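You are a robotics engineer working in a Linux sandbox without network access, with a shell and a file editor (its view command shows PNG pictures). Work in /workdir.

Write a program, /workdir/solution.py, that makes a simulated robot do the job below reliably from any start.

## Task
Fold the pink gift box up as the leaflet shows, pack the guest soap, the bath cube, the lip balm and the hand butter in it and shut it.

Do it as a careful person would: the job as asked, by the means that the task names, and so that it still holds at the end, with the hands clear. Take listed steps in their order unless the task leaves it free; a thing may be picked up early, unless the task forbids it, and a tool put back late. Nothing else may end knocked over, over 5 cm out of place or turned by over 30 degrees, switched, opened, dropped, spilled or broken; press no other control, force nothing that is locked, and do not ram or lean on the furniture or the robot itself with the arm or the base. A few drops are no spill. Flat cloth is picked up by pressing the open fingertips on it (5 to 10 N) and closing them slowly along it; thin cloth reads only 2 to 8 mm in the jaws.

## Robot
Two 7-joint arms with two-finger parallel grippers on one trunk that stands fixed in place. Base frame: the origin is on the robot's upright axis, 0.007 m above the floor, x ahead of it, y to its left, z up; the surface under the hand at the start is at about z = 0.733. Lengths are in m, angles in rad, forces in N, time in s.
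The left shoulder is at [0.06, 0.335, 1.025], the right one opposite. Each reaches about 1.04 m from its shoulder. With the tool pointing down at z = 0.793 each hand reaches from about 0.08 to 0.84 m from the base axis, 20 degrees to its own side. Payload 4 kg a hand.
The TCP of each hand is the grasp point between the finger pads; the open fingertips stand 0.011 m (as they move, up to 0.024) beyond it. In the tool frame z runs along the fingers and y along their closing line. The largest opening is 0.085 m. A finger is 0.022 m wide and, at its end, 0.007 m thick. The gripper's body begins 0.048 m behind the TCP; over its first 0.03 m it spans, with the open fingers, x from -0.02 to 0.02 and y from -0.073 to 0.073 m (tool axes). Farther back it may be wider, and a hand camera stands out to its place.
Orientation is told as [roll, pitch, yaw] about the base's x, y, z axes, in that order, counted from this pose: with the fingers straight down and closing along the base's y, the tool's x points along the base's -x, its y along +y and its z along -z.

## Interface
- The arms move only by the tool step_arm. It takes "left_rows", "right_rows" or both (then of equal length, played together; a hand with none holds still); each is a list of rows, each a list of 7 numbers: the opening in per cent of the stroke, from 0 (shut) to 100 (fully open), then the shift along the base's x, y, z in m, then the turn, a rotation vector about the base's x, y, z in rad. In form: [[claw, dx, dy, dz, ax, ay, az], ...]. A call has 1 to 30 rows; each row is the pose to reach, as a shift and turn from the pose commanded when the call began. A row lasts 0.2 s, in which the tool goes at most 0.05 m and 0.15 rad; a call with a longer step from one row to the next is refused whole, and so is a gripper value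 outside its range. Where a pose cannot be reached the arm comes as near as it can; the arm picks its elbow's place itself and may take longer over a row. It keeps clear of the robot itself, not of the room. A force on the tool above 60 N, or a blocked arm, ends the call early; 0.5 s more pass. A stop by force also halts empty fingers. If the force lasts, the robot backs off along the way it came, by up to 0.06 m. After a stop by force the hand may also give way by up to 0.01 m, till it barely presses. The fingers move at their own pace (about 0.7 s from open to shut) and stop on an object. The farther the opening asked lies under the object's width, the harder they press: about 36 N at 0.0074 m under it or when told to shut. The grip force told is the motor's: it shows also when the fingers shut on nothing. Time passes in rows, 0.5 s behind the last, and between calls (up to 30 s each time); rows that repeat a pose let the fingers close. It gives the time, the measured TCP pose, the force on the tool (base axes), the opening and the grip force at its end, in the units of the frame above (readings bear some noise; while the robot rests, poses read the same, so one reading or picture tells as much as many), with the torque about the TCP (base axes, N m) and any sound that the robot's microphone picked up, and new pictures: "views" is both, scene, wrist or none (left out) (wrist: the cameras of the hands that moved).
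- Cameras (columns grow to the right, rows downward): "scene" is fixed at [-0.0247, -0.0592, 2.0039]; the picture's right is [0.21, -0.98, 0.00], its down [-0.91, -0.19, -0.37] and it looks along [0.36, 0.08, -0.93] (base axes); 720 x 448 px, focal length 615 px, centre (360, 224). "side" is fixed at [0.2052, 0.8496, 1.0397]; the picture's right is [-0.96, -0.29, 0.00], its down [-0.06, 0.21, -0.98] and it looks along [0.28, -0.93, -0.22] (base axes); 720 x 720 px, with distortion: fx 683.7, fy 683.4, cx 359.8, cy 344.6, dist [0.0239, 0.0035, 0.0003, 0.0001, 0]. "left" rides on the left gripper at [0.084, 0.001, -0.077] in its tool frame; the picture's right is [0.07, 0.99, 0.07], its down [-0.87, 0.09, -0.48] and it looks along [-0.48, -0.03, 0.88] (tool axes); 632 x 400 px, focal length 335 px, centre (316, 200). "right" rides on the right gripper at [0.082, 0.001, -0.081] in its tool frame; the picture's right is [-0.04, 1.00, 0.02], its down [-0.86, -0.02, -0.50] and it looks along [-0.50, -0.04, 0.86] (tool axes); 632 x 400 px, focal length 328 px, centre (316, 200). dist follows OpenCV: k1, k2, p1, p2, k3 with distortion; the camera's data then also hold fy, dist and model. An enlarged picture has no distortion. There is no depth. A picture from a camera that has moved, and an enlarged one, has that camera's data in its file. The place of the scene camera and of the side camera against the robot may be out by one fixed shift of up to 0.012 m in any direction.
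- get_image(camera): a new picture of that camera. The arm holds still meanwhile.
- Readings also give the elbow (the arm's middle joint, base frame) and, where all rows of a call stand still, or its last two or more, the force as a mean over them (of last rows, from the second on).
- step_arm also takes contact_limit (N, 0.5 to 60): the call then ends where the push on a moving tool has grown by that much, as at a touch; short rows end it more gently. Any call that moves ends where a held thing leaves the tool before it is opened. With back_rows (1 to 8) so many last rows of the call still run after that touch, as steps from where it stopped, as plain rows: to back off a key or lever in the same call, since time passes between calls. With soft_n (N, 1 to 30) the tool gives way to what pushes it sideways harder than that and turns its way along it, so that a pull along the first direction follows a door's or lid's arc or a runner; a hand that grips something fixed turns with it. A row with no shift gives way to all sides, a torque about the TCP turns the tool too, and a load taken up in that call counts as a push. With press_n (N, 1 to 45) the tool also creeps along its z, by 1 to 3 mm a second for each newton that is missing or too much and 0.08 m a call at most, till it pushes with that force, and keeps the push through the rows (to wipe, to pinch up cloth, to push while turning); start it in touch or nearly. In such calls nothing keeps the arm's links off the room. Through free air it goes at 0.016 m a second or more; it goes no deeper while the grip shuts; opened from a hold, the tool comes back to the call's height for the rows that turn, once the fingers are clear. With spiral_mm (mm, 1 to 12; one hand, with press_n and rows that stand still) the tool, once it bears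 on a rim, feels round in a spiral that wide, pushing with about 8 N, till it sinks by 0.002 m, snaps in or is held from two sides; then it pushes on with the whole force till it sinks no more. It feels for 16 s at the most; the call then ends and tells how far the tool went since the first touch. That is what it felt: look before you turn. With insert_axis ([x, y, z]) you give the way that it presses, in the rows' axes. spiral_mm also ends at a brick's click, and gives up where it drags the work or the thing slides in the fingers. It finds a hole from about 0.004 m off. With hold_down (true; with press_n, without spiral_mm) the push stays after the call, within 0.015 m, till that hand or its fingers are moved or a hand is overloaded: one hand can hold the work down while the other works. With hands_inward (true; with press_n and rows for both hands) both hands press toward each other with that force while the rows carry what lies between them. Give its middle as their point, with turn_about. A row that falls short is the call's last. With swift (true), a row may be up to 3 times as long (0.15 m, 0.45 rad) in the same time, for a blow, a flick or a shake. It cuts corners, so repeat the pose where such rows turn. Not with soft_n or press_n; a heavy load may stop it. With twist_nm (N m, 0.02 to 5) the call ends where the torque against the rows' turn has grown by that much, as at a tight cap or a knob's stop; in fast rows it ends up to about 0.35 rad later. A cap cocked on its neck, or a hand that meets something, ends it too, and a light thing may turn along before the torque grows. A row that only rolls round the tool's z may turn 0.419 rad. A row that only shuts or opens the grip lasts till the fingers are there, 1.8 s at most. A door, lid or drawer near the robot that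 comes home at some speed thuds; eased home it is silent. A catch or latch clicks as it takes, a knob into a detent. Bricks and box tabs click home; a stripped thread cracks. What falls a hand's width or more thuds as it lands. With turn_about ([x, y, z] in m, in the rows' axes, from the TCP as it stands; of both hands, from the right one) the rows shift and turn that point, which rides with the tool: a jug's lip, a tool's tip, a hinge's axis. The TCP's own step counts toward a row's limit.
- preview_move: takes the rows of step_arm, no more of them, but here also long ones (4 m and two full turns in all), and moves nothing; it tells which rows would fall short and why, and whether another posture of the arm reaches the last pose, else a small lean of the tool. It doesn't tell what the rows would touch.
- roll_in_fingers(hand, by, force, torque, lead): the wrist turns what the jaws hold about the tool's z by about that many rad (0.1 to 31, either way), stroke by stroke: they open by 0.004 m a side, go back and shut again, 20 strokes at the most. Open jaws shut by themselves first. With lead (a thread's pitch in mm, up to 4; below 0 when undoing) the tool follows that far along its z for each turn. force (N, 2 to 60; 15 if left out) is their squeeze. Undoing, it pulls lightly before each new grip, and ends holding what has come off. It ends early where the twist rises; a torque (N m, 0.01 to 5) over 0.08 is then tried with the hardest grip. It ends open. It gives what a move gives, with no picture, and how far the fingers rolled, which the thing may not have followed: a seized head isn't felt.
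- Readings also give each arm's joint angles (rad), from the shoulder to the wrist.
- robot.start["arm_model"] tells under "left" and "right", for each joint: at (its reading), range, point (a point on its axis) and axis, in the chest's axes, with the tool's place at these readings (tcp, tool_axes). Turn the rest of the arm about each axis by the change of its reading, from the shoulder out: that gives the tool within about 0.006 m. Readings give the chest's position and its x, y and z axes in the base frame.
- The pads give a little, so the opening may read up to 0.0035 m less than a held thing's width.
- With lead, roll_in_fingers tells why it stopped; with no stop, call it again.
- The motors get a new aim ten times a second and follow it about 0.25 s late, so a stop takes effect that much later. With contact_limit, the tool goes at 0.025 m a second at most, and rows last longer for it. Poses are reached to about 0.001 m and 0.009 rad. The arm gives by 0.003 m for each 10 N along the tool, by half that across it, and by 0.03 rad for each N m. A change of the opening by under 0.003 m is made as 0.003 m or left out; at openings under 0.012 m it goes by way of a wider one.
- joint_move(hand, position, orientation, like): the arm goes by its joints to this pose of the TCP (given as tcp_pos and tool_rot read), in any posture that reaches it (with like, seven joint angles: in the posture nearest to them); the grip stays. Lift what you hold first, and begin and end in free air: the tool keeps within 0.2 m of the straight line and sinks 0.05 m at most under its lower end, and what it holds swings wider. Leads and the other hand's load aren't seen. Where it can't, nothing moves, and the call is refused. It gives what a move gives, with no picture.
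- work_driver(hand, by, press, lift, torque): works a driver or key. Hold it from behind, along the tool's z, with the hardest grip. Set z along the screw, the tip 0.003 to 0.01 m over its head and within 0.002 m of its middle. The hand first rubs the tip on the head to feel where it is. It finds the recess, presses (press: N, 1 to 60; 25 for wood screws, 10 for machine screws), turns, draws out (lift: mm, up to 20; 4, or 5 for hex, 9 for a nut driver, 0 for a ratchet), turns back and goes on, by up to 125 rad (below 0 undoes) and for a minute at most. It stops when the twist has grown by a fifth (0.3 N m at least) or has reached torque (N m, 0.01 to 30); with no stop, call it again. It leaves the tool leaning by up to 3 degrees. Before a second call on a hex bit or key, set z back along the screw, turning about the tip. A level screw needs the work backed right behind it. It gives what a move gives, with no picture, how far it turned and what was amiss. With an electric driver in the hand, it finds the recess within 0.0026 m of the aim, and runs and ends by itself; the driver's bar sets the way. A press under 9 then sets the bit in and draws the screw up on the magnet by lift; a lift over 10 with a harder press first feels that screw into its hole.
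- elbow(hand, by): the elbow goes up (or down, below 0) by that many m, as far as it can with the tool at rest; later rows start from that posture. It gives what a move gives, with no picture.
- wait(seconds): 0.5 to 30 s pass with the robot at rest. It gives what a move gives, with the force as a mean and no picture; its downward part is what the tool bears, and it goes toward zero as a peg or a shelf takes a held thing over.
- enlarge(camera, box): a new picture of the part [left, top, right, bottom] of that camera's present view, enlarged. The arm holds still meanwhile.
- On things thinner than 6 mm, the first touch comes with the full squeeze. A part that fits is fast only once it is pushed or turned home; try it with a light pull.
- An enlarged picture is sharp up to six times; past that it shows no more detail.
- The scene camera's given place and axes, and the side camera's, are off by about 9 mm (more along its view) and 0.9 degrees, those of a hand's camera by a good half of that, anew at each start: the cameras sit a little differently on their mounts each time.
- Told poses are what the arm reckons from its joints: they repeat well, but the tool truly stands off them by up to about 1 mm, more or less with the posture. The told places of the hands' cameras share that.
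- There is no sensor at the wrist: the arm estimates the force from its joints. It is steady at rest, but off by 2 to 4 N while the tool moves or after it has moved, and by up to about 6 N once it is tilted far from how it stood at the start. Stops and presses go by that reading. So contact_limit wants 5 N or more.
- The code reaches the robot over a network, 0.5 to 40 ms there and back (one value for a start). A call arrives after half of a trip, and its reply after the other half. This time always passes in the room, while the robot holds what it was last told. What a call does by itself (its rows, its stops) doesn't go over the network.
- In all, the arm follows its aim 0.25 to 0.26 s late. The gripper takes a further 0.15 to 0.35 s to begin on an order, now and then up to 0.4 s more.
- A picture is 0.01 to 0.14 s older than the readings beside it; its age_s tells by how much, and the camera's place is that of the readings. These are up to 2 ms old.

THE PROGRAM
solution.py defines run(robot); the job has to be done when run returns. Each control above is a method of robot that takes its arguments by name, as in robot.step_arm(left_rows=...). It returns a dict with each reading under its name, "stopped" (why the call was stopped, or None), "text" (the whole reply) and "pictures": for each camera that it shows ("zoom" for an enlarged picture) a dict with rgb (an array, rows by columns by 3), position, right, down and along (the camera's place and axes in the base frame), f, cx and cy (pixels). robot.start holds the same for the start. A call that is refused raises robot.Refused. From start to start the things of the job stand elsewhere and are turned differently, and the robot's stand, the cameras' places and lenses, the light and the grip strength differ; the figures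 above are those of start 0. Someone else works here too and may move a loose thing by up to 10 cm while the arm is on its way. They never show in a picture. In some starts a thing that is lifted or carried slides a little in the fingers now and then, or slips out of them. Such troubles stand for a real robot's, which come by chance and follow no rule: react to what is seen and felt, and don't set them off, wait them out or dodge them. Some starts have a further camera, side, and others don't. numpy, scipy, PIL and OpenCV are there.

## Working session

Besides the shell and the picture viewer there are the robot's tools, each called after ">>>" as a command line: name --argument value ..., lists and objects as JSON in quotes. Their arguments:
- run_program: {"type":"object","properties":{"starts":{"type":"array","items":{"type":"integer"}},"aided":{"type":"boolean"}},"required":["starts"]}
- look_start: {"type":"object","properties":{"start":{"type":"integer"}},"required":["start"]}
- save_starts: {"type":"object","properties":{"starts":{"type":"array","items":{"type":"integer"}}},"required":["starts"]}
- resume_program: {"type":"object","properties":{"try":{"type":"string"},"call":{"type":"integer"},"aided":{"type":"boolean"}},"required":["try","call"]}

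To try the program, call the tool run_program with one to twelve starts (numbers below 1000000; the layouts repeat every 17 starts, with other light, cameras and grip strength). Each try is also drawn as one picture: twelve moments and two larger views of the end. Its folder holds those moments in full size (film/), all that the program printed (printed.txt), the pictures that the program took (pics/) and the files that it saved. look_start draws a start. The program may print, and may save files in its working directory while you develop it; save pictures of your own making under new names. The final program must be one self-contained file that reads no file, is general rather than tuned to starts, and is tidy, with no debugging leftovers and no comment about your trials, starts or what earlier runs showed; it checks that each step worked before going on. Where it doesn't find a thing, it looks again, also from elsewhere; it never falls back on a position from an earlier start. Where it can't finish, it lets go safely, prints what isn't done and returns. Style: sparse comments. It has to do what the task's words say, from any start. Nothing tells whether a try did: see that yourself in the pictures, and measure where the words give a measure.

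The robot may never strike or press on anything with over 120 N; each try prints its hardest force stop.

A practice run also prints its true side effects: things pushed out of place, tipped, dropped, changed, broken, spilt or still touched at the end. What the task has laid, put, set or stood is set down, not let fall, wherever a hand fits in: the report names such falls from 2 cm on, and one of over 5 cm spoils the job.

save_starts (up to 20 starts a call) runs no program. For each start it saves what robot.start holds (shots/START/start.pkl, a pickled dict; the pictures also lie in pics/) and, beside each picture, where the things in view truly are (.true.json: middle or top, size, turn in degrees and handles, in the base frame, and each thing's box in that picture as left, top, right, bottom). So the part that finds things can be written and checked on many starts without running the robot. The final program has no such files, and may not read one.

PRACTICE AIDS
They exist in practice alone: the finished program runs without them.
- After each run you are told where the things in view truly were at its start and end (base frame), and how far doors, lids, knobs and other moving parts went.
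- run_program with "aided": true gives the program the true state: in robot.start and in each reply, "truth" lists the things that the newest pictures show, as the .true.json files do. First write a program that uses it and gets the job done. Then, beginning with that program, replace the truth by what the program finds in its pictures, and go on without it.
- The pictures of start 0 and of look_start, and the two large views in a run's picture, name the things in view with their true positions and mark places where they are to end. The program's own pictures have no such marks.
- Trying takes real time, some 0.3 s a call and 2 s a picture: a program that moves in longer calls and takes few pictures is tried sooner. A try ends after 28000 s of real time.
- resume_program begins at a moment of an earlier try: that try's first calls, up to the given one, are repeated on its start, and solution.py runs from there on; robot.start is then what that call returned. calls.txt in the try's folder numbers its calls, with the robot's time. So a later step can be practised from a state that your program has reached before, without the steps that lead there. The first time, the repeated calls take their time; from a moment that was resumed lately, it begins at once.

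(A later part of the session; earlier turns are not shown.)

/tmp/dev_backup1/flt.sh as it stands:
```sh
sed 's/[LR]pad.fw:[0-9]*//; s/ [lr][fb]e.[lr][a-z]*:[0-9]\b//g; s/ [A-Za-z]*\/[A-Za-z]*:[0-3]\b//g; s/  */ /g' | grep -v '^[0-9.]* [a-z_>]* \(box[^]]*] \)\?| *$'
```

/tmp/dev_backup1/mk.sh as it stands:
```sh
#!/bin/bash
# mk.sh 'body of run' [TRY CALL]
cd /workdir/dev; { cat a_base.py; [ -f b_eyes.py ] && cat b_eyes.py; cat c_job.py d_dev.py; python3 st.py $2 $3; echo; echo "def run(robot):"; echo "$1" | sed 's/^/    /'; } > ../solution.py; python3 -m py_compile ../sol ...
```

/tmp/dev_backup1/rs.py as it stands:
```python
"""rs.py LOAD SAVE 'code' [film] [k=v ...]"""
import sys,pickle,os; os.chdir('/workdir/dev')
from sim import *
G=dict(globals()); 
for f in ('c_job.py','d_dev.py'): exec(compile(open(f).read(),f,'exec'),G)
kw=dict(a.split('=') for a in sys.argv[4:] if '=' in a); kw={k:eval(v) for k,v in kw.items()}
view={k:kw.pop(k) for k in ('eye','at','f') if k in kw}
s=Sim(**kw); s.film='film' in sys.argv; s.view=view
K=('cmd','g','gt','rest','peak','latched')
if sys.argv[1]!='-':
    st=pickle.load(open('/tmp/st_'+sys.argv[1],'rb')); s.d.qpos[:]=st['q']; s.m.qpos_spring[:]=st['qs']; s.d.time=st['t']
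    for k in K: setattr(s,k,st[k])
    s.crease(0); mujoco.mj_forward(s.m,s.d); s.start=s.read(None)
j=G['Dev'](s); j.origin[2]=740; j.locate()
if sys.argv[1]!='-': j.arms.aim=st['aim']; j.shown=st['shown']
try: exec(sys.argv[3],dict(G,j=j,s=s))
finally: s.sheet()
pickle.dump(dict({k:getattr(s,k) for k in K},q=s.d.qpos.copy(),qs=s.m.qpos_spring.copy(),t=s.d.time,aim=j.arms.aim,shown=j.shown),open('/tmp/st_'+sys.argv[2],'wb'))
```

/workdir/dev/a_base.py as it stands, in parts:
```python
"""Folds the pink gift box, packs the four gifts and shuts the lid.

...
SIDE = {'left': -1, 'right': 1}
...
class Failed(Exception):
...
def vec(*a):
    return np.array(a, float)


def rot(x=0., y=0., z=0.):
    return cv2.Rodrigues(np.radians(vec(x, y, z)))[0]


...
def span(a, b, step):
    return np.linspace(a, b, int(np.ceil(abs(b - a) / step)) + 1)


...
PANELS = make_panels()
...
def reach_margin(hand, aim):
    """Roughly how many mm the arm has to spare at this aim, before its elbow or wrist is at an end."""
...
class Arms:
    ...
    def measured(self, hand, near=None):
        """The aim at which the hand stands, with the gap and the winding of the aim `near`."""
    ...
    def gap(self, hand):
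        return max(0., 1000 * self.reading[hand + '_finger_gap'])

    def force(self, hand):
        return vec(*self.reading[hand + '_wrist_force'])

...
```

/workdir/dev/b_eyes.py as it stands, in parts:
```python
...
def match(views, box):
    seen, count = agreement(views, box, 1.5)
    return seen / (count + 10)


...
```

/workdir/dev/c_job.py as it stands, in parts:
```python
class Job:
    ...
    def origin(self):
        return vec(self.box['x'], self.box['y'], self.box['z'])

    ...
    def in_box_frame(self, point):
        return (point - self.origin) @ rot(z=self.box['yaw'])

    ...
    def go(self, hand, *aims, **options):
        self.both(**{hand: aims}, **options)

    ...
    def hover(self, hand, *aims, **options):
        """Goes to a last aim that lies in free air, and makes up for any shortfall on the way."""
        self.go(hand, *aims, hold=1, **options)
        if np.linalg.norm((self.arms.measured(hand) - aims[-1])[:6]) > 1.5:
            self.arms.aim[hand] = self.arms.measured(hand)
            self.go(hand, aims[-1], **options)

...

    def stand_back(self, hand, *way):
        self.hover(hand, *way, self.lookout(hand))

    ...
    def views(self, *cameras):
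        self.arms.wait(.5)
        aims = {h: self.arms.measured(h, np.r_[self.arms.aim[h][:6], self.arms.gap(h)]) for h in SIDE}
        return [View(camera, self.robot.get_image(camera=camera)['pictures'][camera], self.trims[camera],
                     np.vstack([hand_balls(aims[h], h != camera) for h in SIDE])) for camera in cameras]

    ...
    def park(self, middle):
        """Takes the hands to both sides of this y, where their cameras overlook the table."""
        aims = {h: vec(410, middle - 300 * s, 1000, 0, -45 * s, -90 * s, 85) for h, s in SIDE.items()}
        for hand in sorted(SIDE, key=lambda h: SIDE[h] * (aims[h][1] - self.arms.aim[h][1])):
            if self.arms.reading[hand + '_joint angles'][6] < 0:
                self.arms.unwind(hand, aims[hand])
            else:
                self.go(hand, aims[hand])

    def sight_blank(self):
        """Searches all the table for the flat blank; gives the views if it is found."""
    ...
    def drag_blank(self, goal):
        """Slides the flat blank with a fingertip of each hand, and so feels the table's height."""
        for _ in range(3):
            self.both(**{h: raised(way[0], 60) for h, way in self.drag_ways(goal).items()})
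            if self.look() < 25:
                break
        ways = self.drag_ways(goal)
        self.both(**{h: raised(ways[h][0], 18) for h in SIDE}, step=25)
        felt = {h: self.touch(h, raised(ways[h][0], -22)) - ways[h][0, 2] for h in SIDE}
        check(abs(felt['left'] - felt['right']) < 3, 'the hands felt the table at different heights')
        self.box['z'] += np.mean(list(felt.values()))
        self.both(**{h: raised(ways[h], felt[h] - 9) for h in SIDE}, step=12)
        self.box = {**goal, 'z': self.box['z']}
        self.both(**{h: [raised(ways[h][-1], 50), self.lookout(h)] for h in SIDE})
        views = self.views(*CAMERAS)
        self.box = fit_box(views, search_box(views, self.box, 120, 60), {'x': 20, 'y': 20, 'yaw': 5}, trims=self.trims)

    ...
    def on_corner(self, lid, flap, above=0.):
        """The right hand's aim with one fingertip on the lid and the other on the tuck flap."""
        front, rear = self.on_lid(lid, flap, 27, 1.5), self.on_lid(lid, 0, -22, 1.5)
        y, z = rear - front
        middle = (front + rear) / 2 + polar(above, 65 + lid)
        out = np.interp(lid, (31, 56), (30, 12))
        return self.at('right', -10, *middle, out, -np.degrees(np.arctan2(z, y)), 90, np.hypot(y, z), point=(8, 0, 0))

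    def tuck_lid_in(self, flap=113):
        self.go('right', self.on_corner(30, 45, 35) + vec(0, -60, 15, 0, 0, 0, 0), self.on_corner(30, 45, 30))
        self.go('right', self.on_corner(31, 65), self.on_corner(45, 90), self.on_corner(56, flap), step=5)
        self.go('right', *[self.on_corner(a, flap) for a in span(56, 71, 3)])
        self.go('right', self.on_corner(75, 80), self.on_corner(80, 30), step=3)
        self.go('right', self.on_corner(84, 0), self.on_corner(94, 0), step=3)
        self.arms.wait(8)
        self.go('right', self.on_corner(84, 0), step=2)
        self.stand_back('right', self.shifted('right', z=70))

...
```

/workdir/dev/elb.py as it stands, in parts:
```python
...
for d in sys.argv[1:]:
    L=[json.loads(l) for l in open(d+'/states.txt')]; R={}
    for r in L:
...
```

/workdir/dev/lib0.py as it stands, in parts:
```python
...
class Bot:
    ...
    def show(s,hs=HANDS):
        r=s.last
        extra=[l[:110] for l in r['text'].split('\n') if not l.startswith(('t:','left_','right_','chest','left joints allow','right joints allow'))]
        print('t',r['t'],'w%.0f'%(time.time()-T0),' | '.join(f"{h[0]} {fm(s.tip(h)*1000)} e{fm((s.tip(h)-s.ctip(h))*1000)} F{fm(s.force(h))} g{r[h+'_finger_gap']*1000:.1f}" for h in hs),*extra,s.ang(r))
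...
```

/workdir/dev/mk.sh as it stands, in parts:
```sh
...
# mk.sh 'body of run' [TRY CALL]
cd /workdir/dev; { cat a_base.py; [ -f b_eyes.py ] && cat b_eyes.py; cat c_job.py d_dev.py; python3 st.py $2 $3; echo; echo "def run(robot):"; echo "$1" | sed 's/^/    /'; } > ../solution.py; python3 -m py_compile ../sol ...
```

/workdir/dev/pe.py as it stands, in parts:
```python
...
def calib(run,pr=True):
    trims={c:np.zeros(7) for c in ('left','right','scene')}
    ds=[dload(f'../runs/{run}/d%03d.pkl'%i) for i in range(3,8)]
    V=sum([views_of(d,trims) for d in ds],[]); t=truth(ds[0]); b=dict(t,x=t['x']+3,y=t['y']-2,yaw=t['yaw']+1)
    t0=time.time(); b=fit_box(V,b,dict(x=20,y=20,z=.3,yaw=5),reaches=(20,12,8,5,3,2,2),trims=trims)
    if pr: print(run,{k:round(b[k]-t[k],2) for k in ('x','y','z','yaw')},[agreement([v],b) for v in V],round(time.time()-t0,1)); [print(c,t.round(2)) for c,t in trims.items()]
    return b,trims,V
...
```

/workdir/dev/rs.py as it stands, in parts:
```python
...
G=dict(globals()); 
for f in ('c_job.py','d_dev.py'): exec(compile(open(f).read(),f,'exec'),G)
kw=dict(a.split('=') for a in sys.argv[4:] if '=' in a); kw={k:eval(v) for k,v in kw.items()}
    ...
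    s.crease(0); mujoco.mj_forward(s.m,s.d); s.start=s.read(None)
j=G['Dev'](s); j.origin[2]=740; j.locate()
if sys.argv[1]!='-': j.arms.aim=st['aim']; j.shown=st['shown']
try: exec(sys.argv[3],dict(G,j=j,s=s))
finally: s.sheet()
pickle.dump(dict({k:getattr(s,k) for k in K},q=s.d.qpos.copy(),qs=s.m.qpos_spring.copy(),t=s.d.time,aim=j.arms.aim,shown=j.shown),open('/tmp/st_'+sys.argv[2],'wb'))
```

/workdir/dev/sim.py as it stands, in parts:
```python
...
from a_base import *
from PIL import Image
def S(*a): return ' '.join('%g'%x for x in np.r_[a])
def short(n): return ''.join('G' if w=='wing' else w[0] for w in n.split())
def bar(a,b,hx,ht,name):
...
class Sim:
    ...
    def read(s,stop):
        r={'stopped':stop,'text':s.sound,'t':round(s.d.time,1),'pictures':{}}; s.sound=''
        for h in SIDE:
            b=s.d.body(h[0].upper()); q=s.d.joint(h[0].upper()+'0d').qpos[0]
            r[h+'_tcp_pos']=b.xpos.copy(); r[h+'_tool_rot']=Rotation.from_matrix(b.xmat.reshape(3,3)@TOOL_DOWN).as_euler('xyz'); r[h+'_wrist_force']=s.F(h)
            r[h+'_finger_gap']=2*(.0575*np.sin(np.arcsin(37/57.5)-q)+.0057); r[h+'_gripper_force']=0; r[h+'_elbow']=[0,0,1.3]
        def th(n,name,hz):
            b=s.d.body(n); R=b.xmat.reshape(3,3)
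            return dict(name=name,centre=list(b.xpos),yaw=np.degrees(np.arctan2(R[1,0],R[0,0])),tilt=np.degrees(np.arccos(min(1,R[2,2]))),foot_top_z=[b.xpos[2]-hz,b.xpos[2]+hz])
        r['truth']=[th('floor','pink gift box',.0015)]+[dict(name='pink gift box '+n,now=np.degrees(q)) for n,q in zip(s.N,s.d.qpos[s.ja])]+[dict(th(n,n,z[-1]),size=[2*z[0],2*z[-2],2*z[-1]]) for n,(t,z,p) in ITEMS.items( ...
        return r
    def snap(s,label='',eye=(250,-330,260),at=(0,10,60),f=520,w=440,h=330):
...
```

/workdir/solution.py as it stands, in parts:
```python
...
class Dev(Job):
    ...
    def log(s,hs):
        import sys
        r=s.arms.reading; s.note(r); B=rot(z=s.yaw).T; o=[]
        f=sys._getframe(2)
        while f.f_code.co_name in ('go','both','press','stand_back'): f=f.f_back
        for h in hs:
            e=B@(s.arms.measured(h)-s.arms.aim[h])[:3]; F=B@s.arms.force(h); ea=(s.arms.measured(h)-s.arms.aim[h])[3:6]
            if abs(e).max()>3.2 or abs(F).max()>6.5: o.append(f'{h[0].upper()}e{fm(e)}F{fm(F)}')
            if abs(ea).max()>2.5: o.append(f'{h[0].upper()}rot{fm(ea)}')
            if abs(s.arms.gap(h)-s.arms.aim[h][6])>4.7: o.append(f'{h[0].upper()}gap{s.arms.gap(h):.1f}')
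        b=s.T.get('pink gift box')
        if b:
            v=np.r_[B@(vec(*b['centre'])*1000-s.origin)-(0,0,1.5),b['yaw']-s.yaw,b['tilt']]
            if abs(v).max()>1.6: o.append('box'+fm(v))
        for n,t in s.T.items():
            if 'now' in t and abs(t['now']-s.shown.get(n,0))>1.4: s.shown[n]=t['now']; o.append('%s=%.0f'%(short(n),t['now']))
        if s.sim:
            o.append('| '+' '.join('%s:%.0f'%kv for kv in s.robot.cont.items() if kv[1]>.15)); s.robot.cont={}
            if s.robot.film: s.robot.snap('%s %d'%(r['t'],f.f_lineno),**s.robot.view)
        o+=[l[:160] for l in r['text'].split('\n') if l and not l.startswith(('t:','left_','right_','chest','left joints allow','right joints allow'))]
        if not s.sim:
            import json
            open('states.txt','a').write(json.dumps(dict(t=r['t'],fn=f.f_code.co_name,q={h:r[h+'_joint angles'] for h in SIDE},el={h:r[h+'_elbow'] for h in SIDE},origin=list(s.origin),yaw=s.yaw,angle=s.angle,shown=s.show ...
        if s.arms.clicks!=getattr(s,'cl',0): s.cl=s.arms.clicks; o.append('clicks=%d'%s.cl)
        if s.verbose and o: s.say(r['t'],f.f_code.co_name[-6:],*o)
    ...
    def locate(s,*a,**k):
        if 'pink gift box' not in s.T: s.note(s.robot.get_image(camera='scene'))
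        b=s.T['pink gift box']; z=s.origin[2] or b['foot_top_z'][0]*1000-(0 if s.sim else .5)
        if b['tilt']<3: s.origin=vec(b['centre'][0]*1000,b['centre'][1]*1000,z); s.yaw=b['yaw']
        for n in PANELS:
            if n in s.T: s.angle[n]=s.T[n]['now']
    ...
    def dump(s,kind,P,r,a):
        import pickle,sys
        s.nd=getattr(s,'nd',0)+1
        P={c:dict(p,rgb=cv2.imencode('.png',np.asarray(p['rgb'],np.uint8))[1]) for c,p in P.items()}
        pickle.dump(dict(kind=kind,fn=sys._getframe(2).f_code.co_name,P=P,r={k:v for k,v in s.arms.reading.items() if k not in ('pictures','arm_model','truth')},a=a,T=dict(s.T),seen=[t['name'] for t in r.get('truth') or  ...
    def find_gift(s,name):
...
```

```bash
cd /workdir/dev; df -h /workdir | tail -1; du -sh ../runs; ls ../runs/039_start5/pics | head -8 | tr '\n' ' '; python3 - <<'E'
s=open('c_job.py').read()
s=s.replace('''            if self.look() < 25:
                break
''','''            before = self.origin
            self.sight_blank()
            if np.linalg.norm(self.origin - before) < 25:
                break
''')
open('c_job.py','w').write(s)
s=open('sim.py').read()
s=s.replace("from PIL import Image\n","from PIL import Image\nPANELS={n:((None if n=='floor' else 'floor' if p[0]=='table' else p[0]),*(((0,0),(0,0)) if n=='floor' else p[1:3]),p[3]) for n,p in PANELS.items()}\n",1).replace("r[h+'_gripper_force']=0","r[h+'_gripper_force']=20")
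open('sim.py','w').write(s)
s=open('rs.py').read()
s=s.replace("('c_job.py','d_dev.py')","('a_base.py','b_eyes.py','c_job.py','d_dev.py')").replace("j.origin[2]=740; j.locate()","j.look()").replace("j.shown=st['shown']","j.shown=st['shown']; j.pincher=st.get('pincher')").replace("shown=j.shown)","shown=j.shown,pincher=j.pincher)")
open('rs.py','w').write(s)
E
cat > d_dev.py <<'E'

import sys,json,pickle,time
def fm(v): return '['+' '.join('%.0f'%x for x in v)+']'
def short(n): return ''.join('G' if w=='wing' else w[0] for w in n.split())
def caller():
    f=sys._getframe(2)
    while f.f_code.co_name in ('go','both','press','stand_back','hover','move','wait','views','look','log','<genexpr>'): f=f.f_back
    return f
class Dev(Job):
    def __init__(s,robot):
        Job.__init__(s,robot); s.T={}; s.shown={}; s.note(robot.start); s.sim=type(robot).__name__=='Sim'; s.nd=0
        st=globals().get('STATE')
        if st:
            s.box=st['box']; s.shown=st['shown']; s.pincher=st['pincher']; s.arms.aim={h:vec(*a) for h,a in st['aim'].items()}; s.trims={h:vec(*a) for h,a in st['trims'].items()}
            s.T={**st['T'],**s.T}
        mv,wt=s.arms.move,s.arms.wait
        def move(ways,*a,**k): r=mv(ways,*a,**k); s.log(ways,r); return r
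        def wait(t): wt(t); s.log({})
        s.arms.move,s.arms.wait=move,wait
        def init(e,text): Exception.__init__(e,text); o=(s.arms.reading['t'],'FAILED',[f.name for f in __import__('traceback').extract_stack()[-5:-1] if f.name not in ('check','go','both')],text[:110]); s.say(*o); s.sim or print(*o)
        Failed.__init__=init
    def note(s,r):
        for t in r.get('truth') or []: s.T[t['name'].replace('pink gift box ','')]=t
    def off(s):
        b=s.T['pink gift box']; return np.r_[s.in_box_frame(vec(*b['centre'])*1000)-(0,0,1.5),b['yaw']-s.box['yaw'],b['tilt']]
    def log(s,hs,stop=None):
        r=s.arms.reading; s.note(r); B=rot(z=s.box['yaw']).T; o=[]; f=caller()
        for h in hs:
            w=np.reshape(hs[h],(-1,7))[-1]; m=s.arms.measured(h); e=B@(m-w)[:3]; F=B@s.arms.force(h); ea=(m-w)[3:6]
            if abs(e).max()>3.2 or abs(F).max()>6.5: o.append(f'{h[0].upper()}e{fm(e)}F{fm(F)}')
            if abs(ea).max()>2.5: o.append(f'{h[0].upper()}rot{fm(ea)}')
            if abs(s.arms.gap(h)-w[6])>4.7: o.append(f'{h[0].upper()}gap{s.arms.gap(h):.1f}')
            if not stop and (w!=s.arms.aim[h]).any(): o.append('SYNC')
        if 'pink gift box' in s.T and abs(s.off()).max()>2.5: o.append('box'+fm(s.off()))
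        for n,t in s.T.items():
            if 'now' in t and abs(t['now']-s.shown.get(n,0))>1.4: s.shown[n]=t['now']; o.append('%s=%.0f'%(short(n),t['now']))
        if s.sim:
            o.append('| '+' '.join('%s:%.0f'%kv for kv in s.robot.cont.items() if kv[1]>.15)); s.robot.cont={}
            if s.robot.film: s.robot.snap('%s %d'%(r['t'],f.f_lineno),**s.robot.view)
        o+=[l[:110] for l in r['text'].split('\n') if l and not l.startswith(('t:','left_','right_','chest','left joints allow','right joints allow'))]
        if s.arms.clicks!=getattr(s,'cl',0): s.cl=s.arms.clicks; o.append('clicks=%d'%s.cl)
        if o: s.say(r['t'],f.f_code.co_name[-9:],*o)
        s.state(f)
    def state(s,f):
        r=s.arms.reading
        if not s.sim: open('states.txt','a').write(json.dumps(dict(t=r['t'],fn=f.f_code.co_name,q={h:r[h+'_joint angles'] for h in SIDE},el={h:r[h+'_elbow'] for h in SIDE},box=s.box,pincher=s.pincher,trims={h:list(a) for h,a in s.trims.items()},shown=s.shown,aim={h:list(a) for h,a in s.arms.aim.items()},T={n:{k:v for k,v in t.items() if k in ('centre','yaw','tilt','now','size','foot_top_z')} for n,t in s.T.items()}),default=float)+'\n')
    def say(s,*o): print(*o,file=None if s.sim else open('log.txt','a'))
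    def views(s,*cams):
        V=s.V=Job.views(s,*cams); s.nd+=1
        P={v.camera:dict(v.picture,rgb=cv2.imencode('.png',np.asarray(v.picture['rgb'],np.uint8))[1]) for v in V}
        pickle.dump(dict(fn=caller().f_code.co_name,P=P,r={k:v for k,v in s.arms.reading.items() if k not in ('pictures','arm_model','truth')},a=getattr(s,'folded',None),T=dict(s.T),box=dict(s.box),trims=s.trims,aim=dict(s.arms.aim)),open('d%03d.pkl'%s.nd,'wb'))
        return V
    def look(s,folded=None):
        if s.sim:
            b=s.T['pink gift box']
            if b['tilt']<3: s.box.update(x=b['centre'][0]*1000,y=b['centre'][1]*1000,yaw=b['yaw'])
            s.box.update({n:s.T[n]['now'] for n in PANELS if n in s.T}); s.box['floor']=b['tilt']*('floor' in (folded or {})); return 0
        s.folded=folded or {}; m=Job.look(s,folded); s.folded=None; f=caller(); s.state(f)
        s.say(s.arms.reading['t'],'LOOK d%d'%s.nd,f.f_code.co_name[-9:],'moved %.0f match %.2f'%(m,match(s.V,s.box)),*['%s~%.0f'%(short(n),s.box[n]) for n in PANELS if n in (folded or {}) or n in s.T and abs(s.T[n]['now']-s.box[n])>5],*(['err',s.off().round(1).tolist()] if 'pink gift box' in s.T and abs(s.off()).max()>1.6 else []))
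        return m
    def drag_blank(s,goal):
        p=lambda b:fm([b[k] for k in ('x','y','z','yaw')]); a=p(s.box); Job.drag_blank(s,goal); s.say('DRAG',a,'goal',p(goal),'now',p(s.box))
    def grips_for(s,name,spot,view):
        g=Job.grips_for(s,name,spot,view); s.say('GIFT d%d'%s.nd,name,fm(spot.place),'%.0fx%.0f'%(spot.length,spot.width),'yaw %.0f reach %.0f'%(g[0][5],reach_margin('right',g[0])),*([fm(vec(*s.T[name]['centre'][:2])*1000-spot.place),s.T[name]['size']] if name in s.T else [])); return g
    def packed(s,name):
        r=Job.packed(s,name); s.say('PACKED',name,r,*([fm(s.in_box_frame(vec(*s.T[name]['centre'])*1000))] if name in s.T else [])); return r
E
./mk.sh 'Dev(robot).run()'; time python3 rs.py - a "
j.place_blank=j.trim_cameras=lambda:0
j.both(**{h:j.lookout(h) for h in SIDE}); j.fold(); j.shut()" | sh flt.sh | grep -i "fail\|error\|tuck_lid\|_lid_in\|close" | cut -c1-150
```

```text
/dev/vda        252G  2.3G   79G   3% /
714M	../runs
000_left.json 000_left.png 000_right.json 000_right.png 000_scene.json 000_scene.png 000_side.json 000_side.png 290.5 ck_lid_in box[0 -1 3 -0 2] | lfe/lwt:27 rfe/rwt:26 lbe/lwt:32 rbe/rwt:30 Lpad/lwt:40
294.5 ck_lid_in box[2 9 0 -0 0] l=60 tf=92 | lfe/lwt:26 rfe/rwt:25 lbe/lwt:30 rbe/rwt:30 Lpad/lwt:32 Lpad/low:26 Rpad/tf:4
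296.2 ck_lid_in box[2 12 0 -0 0] l=73 tf=82 | lfe/lwt:26 rfe/rwt:25 Rpad/tf:6 lbe/lwt:30 rbe/rwt:30
298.1 ck_lid_in box[2 12 0 -1 0] bw=88 l=81 tf=68 | lfe/lwt:26 rfe/rwt:25 lbe/lwt:31 rbe/rwt:31
300.4 ck_lid_in Re[0 0 6]F[0 0 16] box[2 12 0 -1 0] l=89 tf=25 rlG=92 | lfe/lwt:25 rfe/rwt:25 Rpad/l:17 lbe/lwt:33 rbe/rwt:33 fw/tf:12
301.2 ck_lid_in box[2 12 0 -1 0] | fw/tf:12 lfe/lwt:25 rfe/rwt:25 Rpad/l:16 lbe/lwt:34 rbe/rwt:34
303.7 ck_lid_in box[2 11 0 -1 0] l=83 tf=61 | fw/tf:11 lfe/lwt:26 rfe/rwt:25 Rpad/l:14 lbe/lwt:36 rbe/rwt:36
305.8 ck_lid_in box[4 5 0 -4 0] l=55 tf=62 | lfe/lwt:25 rfe/rwt:25 lbe/lwt:36 rbe/rwt:35
307.7 close_lid box[4 5 0 -4 0] | lfe/lwt:25 rfe/rwt:25 lbe/lwt:33 rbe/rwt:33
307.7 FAILED ['shut', 'attempt', 'close_lid'] the lid does not stay shut
313.2 ck_lid_in | lfe/lwt:30 rfe/rwt:25 lbe/lwt:37 rbe/rwt:31 Lpad/lwt:39
317.3 ck_lid_in Re[2 -5 1]F[2 -6 3] l=73 tf=66 | lfe/lwt:30 rfe/rwt:25 lbe/lwt:36 rbe/rwt:30 Lpad/lwt:41 Rpad/tf:8
319.0 ck_lid_in Re[2 -4 2]F[2 -5 6] box[0 3 0 2 0] l=87 tf=49 | lfe/lwt:29 rfe/rwt:25 Rpad/tf:10 lbe/lwt:33 rbe/rwt:29 Lpad/lwt:34 fw/tf:8
320.9 ck_lid_in l=81 tf=68 | fw/tf:8 lfe/lwt:29 rfe/rwt:25 Rpad/tf:8 lbe/lwt:33 rbe/rwt:29 Lpad/lwt:39
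323.2 ck_lid_in Re[0 -2 7]F[0 -2 17] l=90 tf=22 | lfe/lwt:28 rfe/rwt:25 Rpad/l:20 lbe/lwt:32 rbe/rwt:30 Lpad/lwt:39 fw/tf:12
324.0 ck_lid_in box[1 -3 0 2 0] | fw/tf:12 lfe/lwt:27 rfe/rwt:26 Rpad/l:19 lbe/lwt:32 rbe/rwt:30 Lpad/lwt:30
326.5 ck_lid_in box[1 -3 0 2 0] l=84 tf=60 | fw/tf:12 lfe/lwt:27 rfe/rwt:26 Rpad/l:18 lbe/lwt:32 rbe/rwt:31 Lpad/lwt:32
328.6 ck_lid_in box[1 -3 0 2 0] l=56 tf=63 | lfe/lwt:27 rfe/rwt:26 lbe/lwt:32 rbe/rwt:31 Lpad/lwt:35
330.5 close_lid box[1 -3 0 2 0] llG=92 | lfe/lwt:27 rfe/rwt:26 lbe/lwt:31 rbe/rwt:30 Lpad/lwt:21
330.5 FAILED ['shut', 'attempt', 'close_lid'] the lid does not stay shut
336.0 ck_lid_in | lfe/lwt:31 rfe/rwt:25 lbe/lwt:36 rbe/rwt:30 Lpad/lwt:38
340.1 ck_lid_in Re[2 -5 1]F[2 -5 3] l=73 | lfe/lwt:30 rfe/rwt:25 lbe/lwt:35 rbe/rwt:30 Lpad/lwt:40 Rpad/tf:8
341.8 ck_lid_in Re[2 -4 2]F[2 -5 6] bw=87 l=87 tf=48 | lfe/lwt:29 rfe/rwt:25 Rpad/tf:10 lbe/lwt:33 rbe/rwt:29 Lpad/lwt:41 fw/tf:7
343.7 ck_lid_in l=81 tf=69 | fw/tf:8 lfe/lwt:29 rfe/rwt:25 Rpad/tf:8 lbe/lwt:33 rbe/rwt:29 Lpad/lwt:39
346.0 ck_lid_in Re[0 -2 6]F[0 -2 16] l=90 tf=24 | lfe/lwt:28 rfe/rwt:25 Rpad/l:19 lbe/lwt:32 rbe/rwt:30 Lpad/lwt:38 fw/tf:11
346.8 ck_lid_in box[1 -3 0 2 0] | fw/tf:11 lfe/lwt:27 rfe/rwt:26 Rpad/l:18 lbe/lwt:32 rbe/rwt:30 Lpad/lwt:30
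349.3 ck_lid_in box[1 -3 0 2 0] l=83 tf=62 | fw/tf:10 lfe/lwt:27 rfe/rwt:26 Rpad/l:16 lbe/lwt:32 rbe/rwt:30 Lpad/lwt:34
351.4 ck_lid_in box[1 -3 0 2 0] l=55 | lfe/lwt:27 rfe/rwt:26 lbe/lwt:32 rbe/rwt:30 Lpad/lwt:36
353.3 close_lid box[1 -3 0 2 0] | lfe/lwt:27 rfe/rwt:26 lbe/lwt:31 rbe/rwt:30 Lpad/lwt:18
353.3 FAILED ['shut', 'attempt', 'close_lid'] the lid does not stay shutTraceback (most recent call last):
  File "/workdir/dev/rs.py", line 16, in <module>
    try: exec(sys.argv[3],dict(G,j=j,s=s))
         ~~~~^^^^^^^^^^^^^^^^^^^^^^^^^^^^^
  File "<string>", line 3, in <module>
  File "c_job.py", line 671, in shut
    self.attempt(self.close_lid, creases=('lid', 'tuck flap'))
    ~~~~~~~~~~~~^^^^^^^^^^^^^^^^^^^^^^^^^^^^^^^^^^^^^^^^^^^^^^
  File "c_job.py", line 91, in attempt
    return step(*arguments)
  File "c_job.py", line 665, in close_lid
    check(self.box['lid'] > 80, 'the lid does not stay shut')
    ~~~~~^^^^^^^^^^^^^^^^^^^^^^^^^^^^^^^^^^^^^^^^^^^^^^^^^^^^
  File "a_base.py", line 43, in check
    raise Failed(trouble)
Failed: the lid does not stay shut

real	0m46.874s
user	0m46.897s
sys	0m0.090s
```

```bash
cd /workdir/dev; sed -i "/if 'ear' in n: out\[abs/d" sim.py; python3 - <<'E'
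s=open('c_job.py').read()
a=s.index("        self.go('right', self.on_corner(30, 45, 35)"); b=s.index("        self.go('right', self.on_corner(75, 80)")
s=s[:a]+'''        lids = np.maximum((31, 45, 56), min(self.box['lid'] + 2, 60))
        self.hover('right', self.on_corner(lids[0], 45, 35) + vec(0, -60, 15, 0, 0, 0, 0), self.on_corner(lids[0], 45, 30))
        self.go('right', *map(self.on_corner, lids, (65, 90, flap)), step=5)
        self.go('right', *[self.on_corner(a, flap) for a in span(lids[-1], 71, 3)])
'''+s[b:]
open('c_job.py','w').write(s)
E
./mk.sh 'Dev(robot).run()'; python3 rs.py - a "
j.place_blank=j.trim_cameras=lambda:0
j.both(**{h:j.lookout(h) for h in SIDE}); j.fold(); j.shut()" | sh flt.sh | grep -i "fail\|error\|hold_box\|_lid_in\|close" | cut -c1-120 | head -24
```

```text
280.7 hold_box Le[0 -2 12]F[0 -2 29] fw=89 bw=86 | Lpad/lwt:39
290.7 ck_lid_in | Lpad/lwt:33 Rpad/tf:7
294.5 ck_lid_in bw=89 l=61 tf=102 | Rpad/tf:5 Lpad/lwt:36 Rpad/l:6
296.2 ck_lid_in l=74 | Rpad/tf:4 Lpad/lwt:32
298.1 ck_lid_in box[1 -5 0 -1 0] fw=81 bw=91 l=79 tf=95 | Lpad/lwt:42 lfe/lwt:18 rfe/rwt:10 Rpad/l:5
300.4 ck_lid_in Re[-1 -0 4]F[-1 -1 10] box[0 -6 -0 -1 0] l=91 tf=88 | Rpad/l:13 Lpad/lwt:37 f/tf:8
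301.2 ck_lid_in box[0 -6 0 -1 0] | f/tf:8 Rpad/l:13 Lpad/lwt:32
303.7 ck_lid_in box[0 -6 0 -1 0] | f/tf:8 Rpad/l:12 Lpad/lwt:41
305.8 ck_lid_in box[0 -5 0 -1 0] l=89 tf=90 | Lpad/lwt:33
307.7 close_lid box[-0 -5 0 -1 0] | Lpad/lwt:18
```

>>> run_program --starts '[20,6,11,1]' --aided true

```text
start 20: the program ran to its end; ended at 654 s after 569 calls; force stops 0; side effects: none; picture: runs/040_start20/film.png
truly, at the start (base frame, m): pink gift box middle [0.373, 0.164, 0.744], turned -39.0 degrees; guest soap middle [0.397, -0.187, 0.757], turned -8.0 degrees; pink gift box inside top [0.376, 0.167, 0.746], turned -39.0 degrees; bath cube middle [0.281, -0.23, 0.758], turned -108.0 degrees; lip balm middle [0.302, -0.161, 0.756], turned -102.0 degrees; hand butter middle [0.378, -0.253, 0.758], turned -102.0 degrees; pink gift box right back ear middle [0.511, 0.158, 0.744], turned to 0.0 degrees (shut 90.0, open 0.0); pink gift box right wall top middle [0.492, 0.068, 0.744], turned to 0.0 degrees (shut 90.0, open 0.0); pink gift box right inner wall middle [0.517, 0.048, 0.744], turned to 0.0 degrees (shut 90.0, open 0.0); pink gift box right outer wall middle [0.467, 0.088, 0.744], turned to -0.0 degrees (shut 90.0, open 0.0); leaflet middle [0.749, 0.03, 0.876], turned -98.0 degrees; pink gift box right lid wing middle [0.555, 0.229, 0.744], turned to 0.0 degrees (shut 90.0, open 0.0); pink gift box right front ear middle [0.408, 0.031, 0.744], turned to -0.0 degrees (shut 90.0, open 0.0); pink gift box back wall middle [0.426, 0.229, 0.744], turned to -0.0 degrees (shut 90.0, open 0.0); pink gift box lid middle [0.477, 0.292, 0.744], turned to -0.0 degrees (shut 90.0, open 0.0); pink gift box front wall middle [0.321, 0.1, 0.744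], turned to 0.0 degrees (shut 90.0, open 0.0)
truly, at the end (base frame, m): pink gift box middle [0.383, 0.191, 0.744], turned -93.0 degrees; guest soap middle [0.397, -0.187, 0.757], turned -8.0 degrees; pink gift box inside top [0.387, 0.191, 0.746], turned -93.0 degrees; bath cube middle [0.281, -0.23, 0.758], turned -108.0 degrees; lip balm middle [0.302, -0.161, 0.756], turned -102.0 degrees; hand butter middle [0.378, -0.253, 0.758], turned -102.0 degrees; pink gift box right lid wing middle [0.433, 0.088, 0.856], turned to 0.1 degrees (shut 90.0, open 0.0); pink gift box left lid wing middle [0.443, 0.289, 0.856], turned to 0.1 degrees (shut 90.0, open 0.0); pink gift box right wall top middle [0.378, 0.103, 0.803], turned to 89.2 degrees (shut 90.0, open 0.0); pink gift box left wall top middle [0.387, 0.279, 0.802], turned to 93.0 degrees (shut 90.0, open 0.0); pink gift box right outer wall middle [0.378, 0.1, 0.774], turned to 89.5 degrees (shut 90.0, open 0.0); pink gift box left outer wall middle [0.388, 0.282, 0.774], turned to 89.5 degrees (shut 90.0, open 0.0); pink gift box right inner wall middle [0.379, 0.107, 0.774], turned to 90.1 degrees (shut 90.0, open 0.0); pink gift box right front ear middle [0.348, 0.105, 0.772], turned to 89.5 degrees (shut 90.0, open 0.0); pink gift box left inner wall middle [0.387, 0.275, 0.774], turned to 86.3 degrees (shut 90.0, open 0.0); pink gift box left front ear middle [0.357, 0.28, 0.772], turned to 89.5 degrees (shut 90.0, open 0.0)
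truly, parts that move: pink gift box right back ear turns from 90 (shut) to 0 (open) degrees: 0 at the start, -53 to 159 on the way, 89.5 at the end; pink gift box right wall top turns from 90 (shut) to 0 (open) degrees: 0 at the start, -0.1 to 98.5 on the way, 89.2 at the end; pink gift box right inner wall turns from 90 (shut) to 0 (open) degrees: 0 at the start, -0.2 to 110 on the way, 90.1 at the end; pink gift box right outer wall turns from 90 (shut) to 0 (open) degrees: -0 at the start, -0 to 90.5 on the way, 89.5 at the end; pink gift box right lid wing turns from 90 (shut) to 0 (open) degrees: 0 at the start, 0 to 0.1 on the way, 0.1 at the end; pink gift box right front ear turns from 90 (shut) to 0 (open) degrees: -0 at the start, -28.2 to 158.6 on the way, 89.5 at the end; pink gift box back wall turns from 90 (shut) to 0 (open) degrees: -0 at the start, -0 to 154.4 on the way, 88.9 at the end; pink gift box lid turns from 90 (shut) to 0 (open) degrees: -0 at the start, -4.9 to 7.4 on the way, 0.7 at the end
477.4 FAILED ['run', 'pack', 'pick', 'find_gift'] the guest soap was not found
531.7 FAILED ['run', 'pack', 'pick', 'find_gift'] the guest soap was not found
589.1 FAILED ['run', 'pack', 'pick', 'find_gift'] the guest soap was not found
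638.8 FAILED ['run', 'pack', 'pick', 'find_gift'] the guest soap was not found
654.1 FAILED ['<module>', 'run', 'run', 'pack'] the guest soap did not get into the box
Not done: packing the guest soap, packing the bath cube, packing the lip balm, packing the hand butter, shutting the box (the guest soap did not get into the box).

start 6: the program ran to its end; ended at 632 s after 542 calls; force stops 0; side effects: none; picture: runs/040_start6/film.png
truly, at the start (base frame, m): pink gift box middle [0.412, 0.363, 0.749], turned -58.0 degrees; guest soap middle [0.44, -0.006, 0.762], turned 6.0 degrees; pink gift box inside top [0.415, 0.365, 0.751], turned -58.0 degrees; bath cube middle [0.345, -0.067, 0.764], turned -94.0 degrees; lip balm middle [0.347, -0.004, 0.761], turned -88.0 degrees; hand butter middle [0.437, -0.066, 0.763], turned -88.0 degrees; pink gift box back wall middle [0.482, 0.407, 0.749], turned to -0.0 degrees (shut 90.0, open 0.0); pink gift box lid middle [0.551, 0.45, 0.749], turned to -0.0 degrees (shut 90.0, open 0.0); pink gift box right back ear middle [0.54, 0.312, 0.749], turned to 0.0 degrees (shut 90.0, open 0.0); pink gift box right lid wing middle [0.605, 0.365, 0.749], turned to 0.0 degrees (shut 90.0, open 0.0); pink gift box right outer wall middle [0.476, 0.261, 0.749], turned to -0.0 degrees (shut 90.0, open 0.0); pink gift box tuck flap middle [0.617, 0.492, 0.749], turned to -0.0 degrees (shut 90.0, open 0.0); pink gift box left lid wing middle [0.498, 0.536, 0.749], turned to 0.0 degrees (shut 90.0, open 0.0); pink gift box left back ear middle [0.422, 0.5, 0.749], turned to 0.0 degrees (shut 90.0, open 0.0); pink gift box right wall top middle [0.493, 0.234, 0.749], turned to 0.0 degrees (shut 90.0, open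 0.0); pink gift box right inner wall middle [0.51, 0.207, 0.749], turned to 0.0 degrees (shut 90.0, open 0.0)
truly, at the end (base frame, m): pink gift box middle [0.38, 0.308, 0.749], turned -92.0 degrees; guest soap middle [0.44, -0.006, 0.762], turned 6.0 degrees; pink gift box inside top [0.384, 0.308, 0.751], turned -92.0 degrees; bath cube middle [0.345, -0.067, 0.764], turned -94.0 degrees; lip balm middle [0.347, -0.003, 0.761], turned -88.0 degrees; hand butter middle [0.437, -0.066, 0.763], turned -88.0 degrees; pink gift box left lid wing middle [0.437, 0.407, 0.86], turned to 0.1 degrees (shut 90.0, open 0.0); pink gift box right lid wing middle [0.432, 0.206, 0.86], turned to 0.1 degrees (shut 90.0, open 0.0); pink gift box left wall top middle [0.383, 0.396, 0.807], turned to 94.9 degrees (shut 90.0, open 0.0); pink gift box right wall top middle [0.378, 0.22, 0.807], turned to 85.8 degrees (shut 90.0, open 0.0); pink gift box left outer wall middle [0.383, 0.399, 0.778], turned to 89.6 degrees (shut 90.0, open 0.0); pink gift box right outer wall middle [0.378, 0.217, 0.778], turned to 89.5 degrees (shut 90.0, open 0.0); pink gift box left inner wall middle [0.383, 0.392, 0.778], turned to 85.5 degrees (shut 90.0, open 0.0); pink gift box right inner wall middle [0.378, 0.224, 0.779], turned to 93.5 degrees (shut 90.0, open 0.0); pink gift box left front ear middle [0.352, 0.396, 0.777], turned to 89.5 degrees (shut 90.0, open 0.0); pink gift box right front ear middle [0.347, 0.221, 0.777], turned to 89.5 degrees (shut 90.0, open 0.0)
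truly, parts that move: pink gift box back wall turns from 90 (shut) to 0 (open) degrees: -0 at the start, -0 to 147.1 on the way, 89.4 at the end; pink gift box lid turns from 90 (shut) to 0 (open) degrees: -0 at the start, -0.2 to 7.9 on the way, 0.9 at the end; pink gift box right back ear turns from 90 (shut) to 0 (open) degrees: 0 at the start, -22.5 to 156.7 on the way, 89.5 at the end; pink gift box right lid wing turns from 90 (shut) to 0 (open) degrees: 0 at the start, 0 to 0.1 on the way, 0.1 at the end; pink gift box right outer wall turns from 90 (shut) to 0 (open) degrees: -0 at the start, -0 to 90.4 on the way, 89.5 at the end; pink gift box tuck flap turns from 90 (shut) to 0 (open) degrees: -0 at the start, -0 to -0 on the way, 0 at the end; pink gift box left lid wing turns from 90 (shut) to 0 (open) degrees: 0 at the start, 0 to 0.1 on the way, 0.1 at the end; pink gift box left back ear turns from 90 (shut) to 0 (open) degrees: 0 at the start, -22.5 to 155.7 on the way, 89.5 at the end
458.7 FAILED ['run', 'pack', 'pick', 'find_gift'] the guest soap was not found
512.3 FAILED ['run', 'pack', 'pick', 'find_gift'] the guest soap was not found
562.9 FAILED ['run', 'pack', 'pick', 'find_gift'] the guest soap was not found
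617.0 FAILED ['run', 'pack', 'pick', 'find_gift'] the guest soap was not found
631.6 FAILED ['<module>', 'run', 'run', 'pack'] the guest soap did not get into the box
Not done: packing the guest soap, packing the bath cube, packing the lip balm, packing the hand butter, shutting the box (the guest soap did not get into the box).

start 11: the program ran to its end; ended at 560 s after 429 calls; force stops 0; side effects: none; picture: runs/040_start11/film.png
truly, at the start (base frame, m): pink gift box middle [0.363, 0.053, 0.746], turned -114.0 degrees; guest soap middle [0.418, -0.242, 0.758], turned 14.0 degrees; pink gift box inside top [0.367, 0.052, 0.748], turned -114.0 degrees; bath cube middle [0.334, -0.319, 0.76], turned -86.0 degrees; lip balm middle [0.327, -0.251, 0.757], turned -80.0 degrees; hand butter middle [0.424, -0.306, 0.758], turned -80.0 degrees; pink gift box back wall middle [0.439, 0.019, 0.746], turned to -0.0 degrees (shut 90.0, open 0.0); pink gift box right back ear middle [0.392, -0.082, 0.746], turned to 0.0 degrees (shut 90.0, open 0.0); pink gift box right outer wall middle [0.314, -0.056, 0.746], turned to -0.0 degrees (shut 90.0, open 0.0); pink gift box right wall top middle [0.301, -0.086, 0.746], turned to 0.0 degrees (shut 90.0, open 0.0); pink gift box front wall middle [0.288, 0.087, 0.746], turned to 0.0 degrees (shut 90.0, open 0.0); pink gift box right front ear middle [0.243, -0.015, 0.746], turned to -0.0 degrees (shut 90.0, open 0.0); pink gift box lid middle [0.513, -0.014, 0.746], turned to -0.0 degrees (shut 90.0, open 0.0); pink gift box right lid wing middle [0.473, -0.106, 0.746], turned to 0.0 degrees (shut 90.0, open 0.0); pink gift box right inner wall middle [0.288, -0.115, 0.746], turned to 0.0 degrees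 (shut 90.0, open 0.0); gift tray middle [0.375, -0.277, 0.75], turned -80.0 degrees
truly, at the end (base frame, m): pink gift box middle [0.413, 0.065, 0.746], turned -94.0 degrees; guest soap middle [0.42, -0.212, 0.758], turned 10.0 degrees; pink gift box inside top [0.417, 0.065, 0.748], turned -94.0 degrees; bath cube middle [0.335, -0.314, 0.76], turned -86.0 degrees; lip balm middle [0.328, -0.246, 0.757], turned -80.0 degrees; hand butter middle [0.426, -0.3, 0.758], turned -80.0 degrees; pink gift box left lid wing middle [0.474, 0.162, 0.857], turned to 0.1 degrees (shut 90.0, open 0.0); pink gift box right lid wing middle [0.461, -0.039, 0.857], turned to 0.1 degrees (shut 90.0, open 0.0); pink gift box left wall top middle [0.419, 0.153, 0.804], turned to 91.1 degrees (shut 90.0, open 0.0); pink gift box right wall top middle [0.408, -0.022, 0.804], turned to 92.0 degrees (shut 90.0, open 0.0); pink gift box left outer wall middle [0.419, 0.156, 0.775], turned to 89.5 degrees (shut 90.0, open 0.0); pink gift box left inner wall middle [0.419, 0.149, 0.776], turned to 88.2 degrees (shut 90.0, open 0.0); pink gift box right outer wall middle [0.407, -0.026, 0.775], turned to 89.5 degrees (shut 90.0, open 0.0); pink gift box left front ear middle [0.389, 0.155, 0.774], turned to 89.5 degrees (shut 90.0, open 0.0); pink gift box left back ear middle [0.449, 0.151, 0.774], turned to 89.5 degrees (shut 90.0, open 0.0); pink gift box right inner wall middle [0.408, -0.019, 0.775], turned to 87.3 degrees (shut 90.0, open 0.0)
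truly, parts that move: pink gift box back wall turns from 90 (shut) to 0 (open) degrees: -0 at the start, -0 to 156.7 on the way, 89.4 at the end; pink gift box right back ear turns from 90 (shut) to 0 (open) degrees: 0 at the start, -57.2 to 156.8 on the way, 89.5 at the end; pink gift box right outer wall turns from 90 (shut) to 0 (open) degrees: -0 at the start, -0 to 90.4 on the way, 89.5 at the end; pink gift box right wall top turns from 90 (shut) to 0 (open) degrees: 0 at the start, 0 to 97.9 on the way, 92 at the end; pink gift box front wall turns from 90 (shut) to 0 (open) degrees: 0 at the start, 0 to 148.1 on the way, 90 at the end; pink gift box right front ear turns from 90 (shut) to 0 (open) degrees: -0 at the start, -33.5 to 158.5 on the way, 89.5 at the end; pink gift box lid turns from 90 (shut) to 0 (open) degrees: -0 at the start, -10.1 to 7.4 on the way, 0.8 at the end; pink gift box right lid wing turns from 90 (shut) to 0 (open) degrees: 0 at the start, 0 to 0.1 on the way, 0.1 at the end
441.1 FAILED ['run', 'pack', 'pick', 'find_gift'] the guest soap was not found
475.0 FAILED ['run', 'pack', 'pick', 'find_gift'] the guest soap was not found
510.2 FAILED ['run', 'pack', 'pick', 'find_gift'] the guest soap was not found
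546.1 FAILED ['run', 'pack', 'pick', 'find_gift'] the guest soap was not found
560.3 FAILED ['<module>', 'run', 'run', 'pack'] the guest soap did not get into the box
Not done: packing the guest soap, packing the bath cube, packing the lip balm, packing the hand butter, shutting the box (the guest soap did not get into the box).

start 1: the program ran to its end; ended at 617 s after 553 calls; force stops 0; side effects: none; picture: runs/040_start1/film.png
truly, at the start (base frame, m): pink gift box middle [0.464, 0.179, 0.736], turned -106.0 degrees; guest soap middle [0.473, -0.147, 0.749], turned -16.0 degrees; pink gift box inside top [0.467, 0.178, 0.738], turned -106.0 degrees; bath cube middle [0.357, -0.168, 0.75], turned -116.0 degrees; lip balm middle [0.384, -0.109, 0.748], turned -110.0 degrees; hand butter middle [0.447, -0.203, 0.75], turned -110.0 degrees; pink gift box left outer wall middle [0.496, 0.294, 0.736], turned to -0.0 degrees (shut 90.0, open 0.0); pink gift box back wall middle [0.544, 0.156, 0.736], turned to -0.0 degrees (shut 90.0, open 0.0); pink gift box left back ear middle [0.573, 0.263, 0.736], turned to 0.0 degrees (shut 90.0, open 0.0); pink gift box left wall top middle [0.505, 0.325, 0.736], turned to 0.0 degrees (shut 90.0, open 0.0); pink gift box front wall middle [0.384, 0.201, 0.736], turned to 0.0 degrees (shut 90.0, open 0.0); pink gift box left front ear middle [0.416, 0.308, 0.736], turned to -0.0 degrees (shut 90.0, open 0.0); pink gift box left inner wall middle [0.514, 0.356, 0.736], turned to 0.0 degrees (shut 90.0, open 0.0); pink gift box left lid wing middle [0.65, 0.23, 0.736], turned to 0.0 degrees (shut 90.0, open 0.0); pink gift box lid middle [0.622, 0.134, 0.736], turned to -0.0 degrees (shut 90.0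, open 0.0); pink gift box right outer wall middle [0.431, 0.063, 0.736], turned to -0.0 degrees (shut 90.0, open 0.0)
truly, at the end (base frame, m): pink gift box middle [0.461, 0.19, 0.736], turned -90.0 degrees; guest soap middle [0.473, -0.147, 0.749], turned -16.0 degrees; pink gift box inside top [0.465, 0.19, 0.738], turned -90.0 degrees; bath cube middle [0.357, -0.168, 0.75], turned -116.0 degrees; lip balm middle [0.384, -0.109, 0.748], turned -110.0 degrees; hand butter middle [0.447, -0.203, 0.75], turned -110.0 degrees; pink gift box left lid wing middle [0.515, 0.291, 0.847], turned to 0.1 degrees (shut 90.0, open 0.0); pink gift box right lid wing middle [0.516, 0.09, 0.847], turned to 0.1 degrees (shut 90.0, open 0.0); pink gift box left wall top middle [0.46, 0.278, 0.794], turned to 92.9 degrees (shut 90.0, open 0.0); pink gift box right wall top middle [0.462, 0.102, 0.794], turned to 90.1 degrees (shut 90.0, open 0.0); pink gift box left outer wall middle [0.46, 0.281, 0.766], turned to 89.5 degrees (shut 90.0, open 0.0); pink gift box right outer wall middle [0.462, 0.099, 0.766], turned to 89.5 degrees (shut 90.0, open 0.0); pink gift box left inner wall middle [0.461, 0.274, 0.765], turned to 86.4 degrees (shut 90.0, open 0.0); pink gift box right inner wall middle [0.462, 0.106, 0.766], turned to 89.2 degrees (shut 90.0, open 0.0); pink gift box left front ear middle [0.43, 0.277, 0.764], turned to 89.5 degrees (shut 90.0, open 0.0); pink gift box right front ear middle [0.432, 0.102, 0.764], turned to 89.5 degrees (shut 90.0, open 0.0)
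truly, parts that move: pink gift box left outer wall turns from 90 (shut) to 0 (open) degrees: -0 at the start, -0.1 to 90.4 on the way, 89.5 at the end; pink gift box back wall turns from 90 (shut) to 0 (open) degrees: -0 at the start, -0 to 151.4 on the way, 89.4 at the end; pink gift box left back ear turns from 90 (shut) to 0 (open) degrees: 0 at the start, -37.7 to 157.9 on the way, 89.5 at the end; pink gift box left wall top turns from 90 (shut) to 0 (open) degrees: 0 at the start, 0 to 98.9 on the way, 92.9 at the end; pink gift box front wall turns from 90 (shut) to 0 (open) degrees: 0 at the start, 0 to 146.7 on the way, 90.1 at the end; pink gift box left front ear turns from 90 (shut) to 0 (open) degrees: -0 at the start, -27.9 to 158 on the way, 89.5 at the end; pink gift box left inner wall turns from 90 (shut) to 0 (open) degrees: 0 at the start, 0 to 98.8 on the way, 86.4 at the end; pink gift box left lid wing turns from 90 (shut) to 0 (open) degrees: 0 at the start, 0 to 0.1 on the way, 0.1 at the end
430.3 FAILED ['run', 'pack', 'pick', 'find_gift'] the guest soap was not found
490.8 FAILED ['run', 'pack', 'pick', 'find_gift'] the guest soap was not found
548.3 FAILED ['run', 'pack', 'pick', 'find_gift'] the guest soap was not found
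602.7 FAILED ['run', 'pack', 'pick', 'find_gift'] the guest soap was not found
616.7 FAILED ['<module>', 'run', 'run', 'pack'] the guest soap did not get into the box
Not done: packing the guest soap, packing the bath cube, packing the lip balm, packing the hand butter, shutting the box (the guest soap did not get into the box).
```

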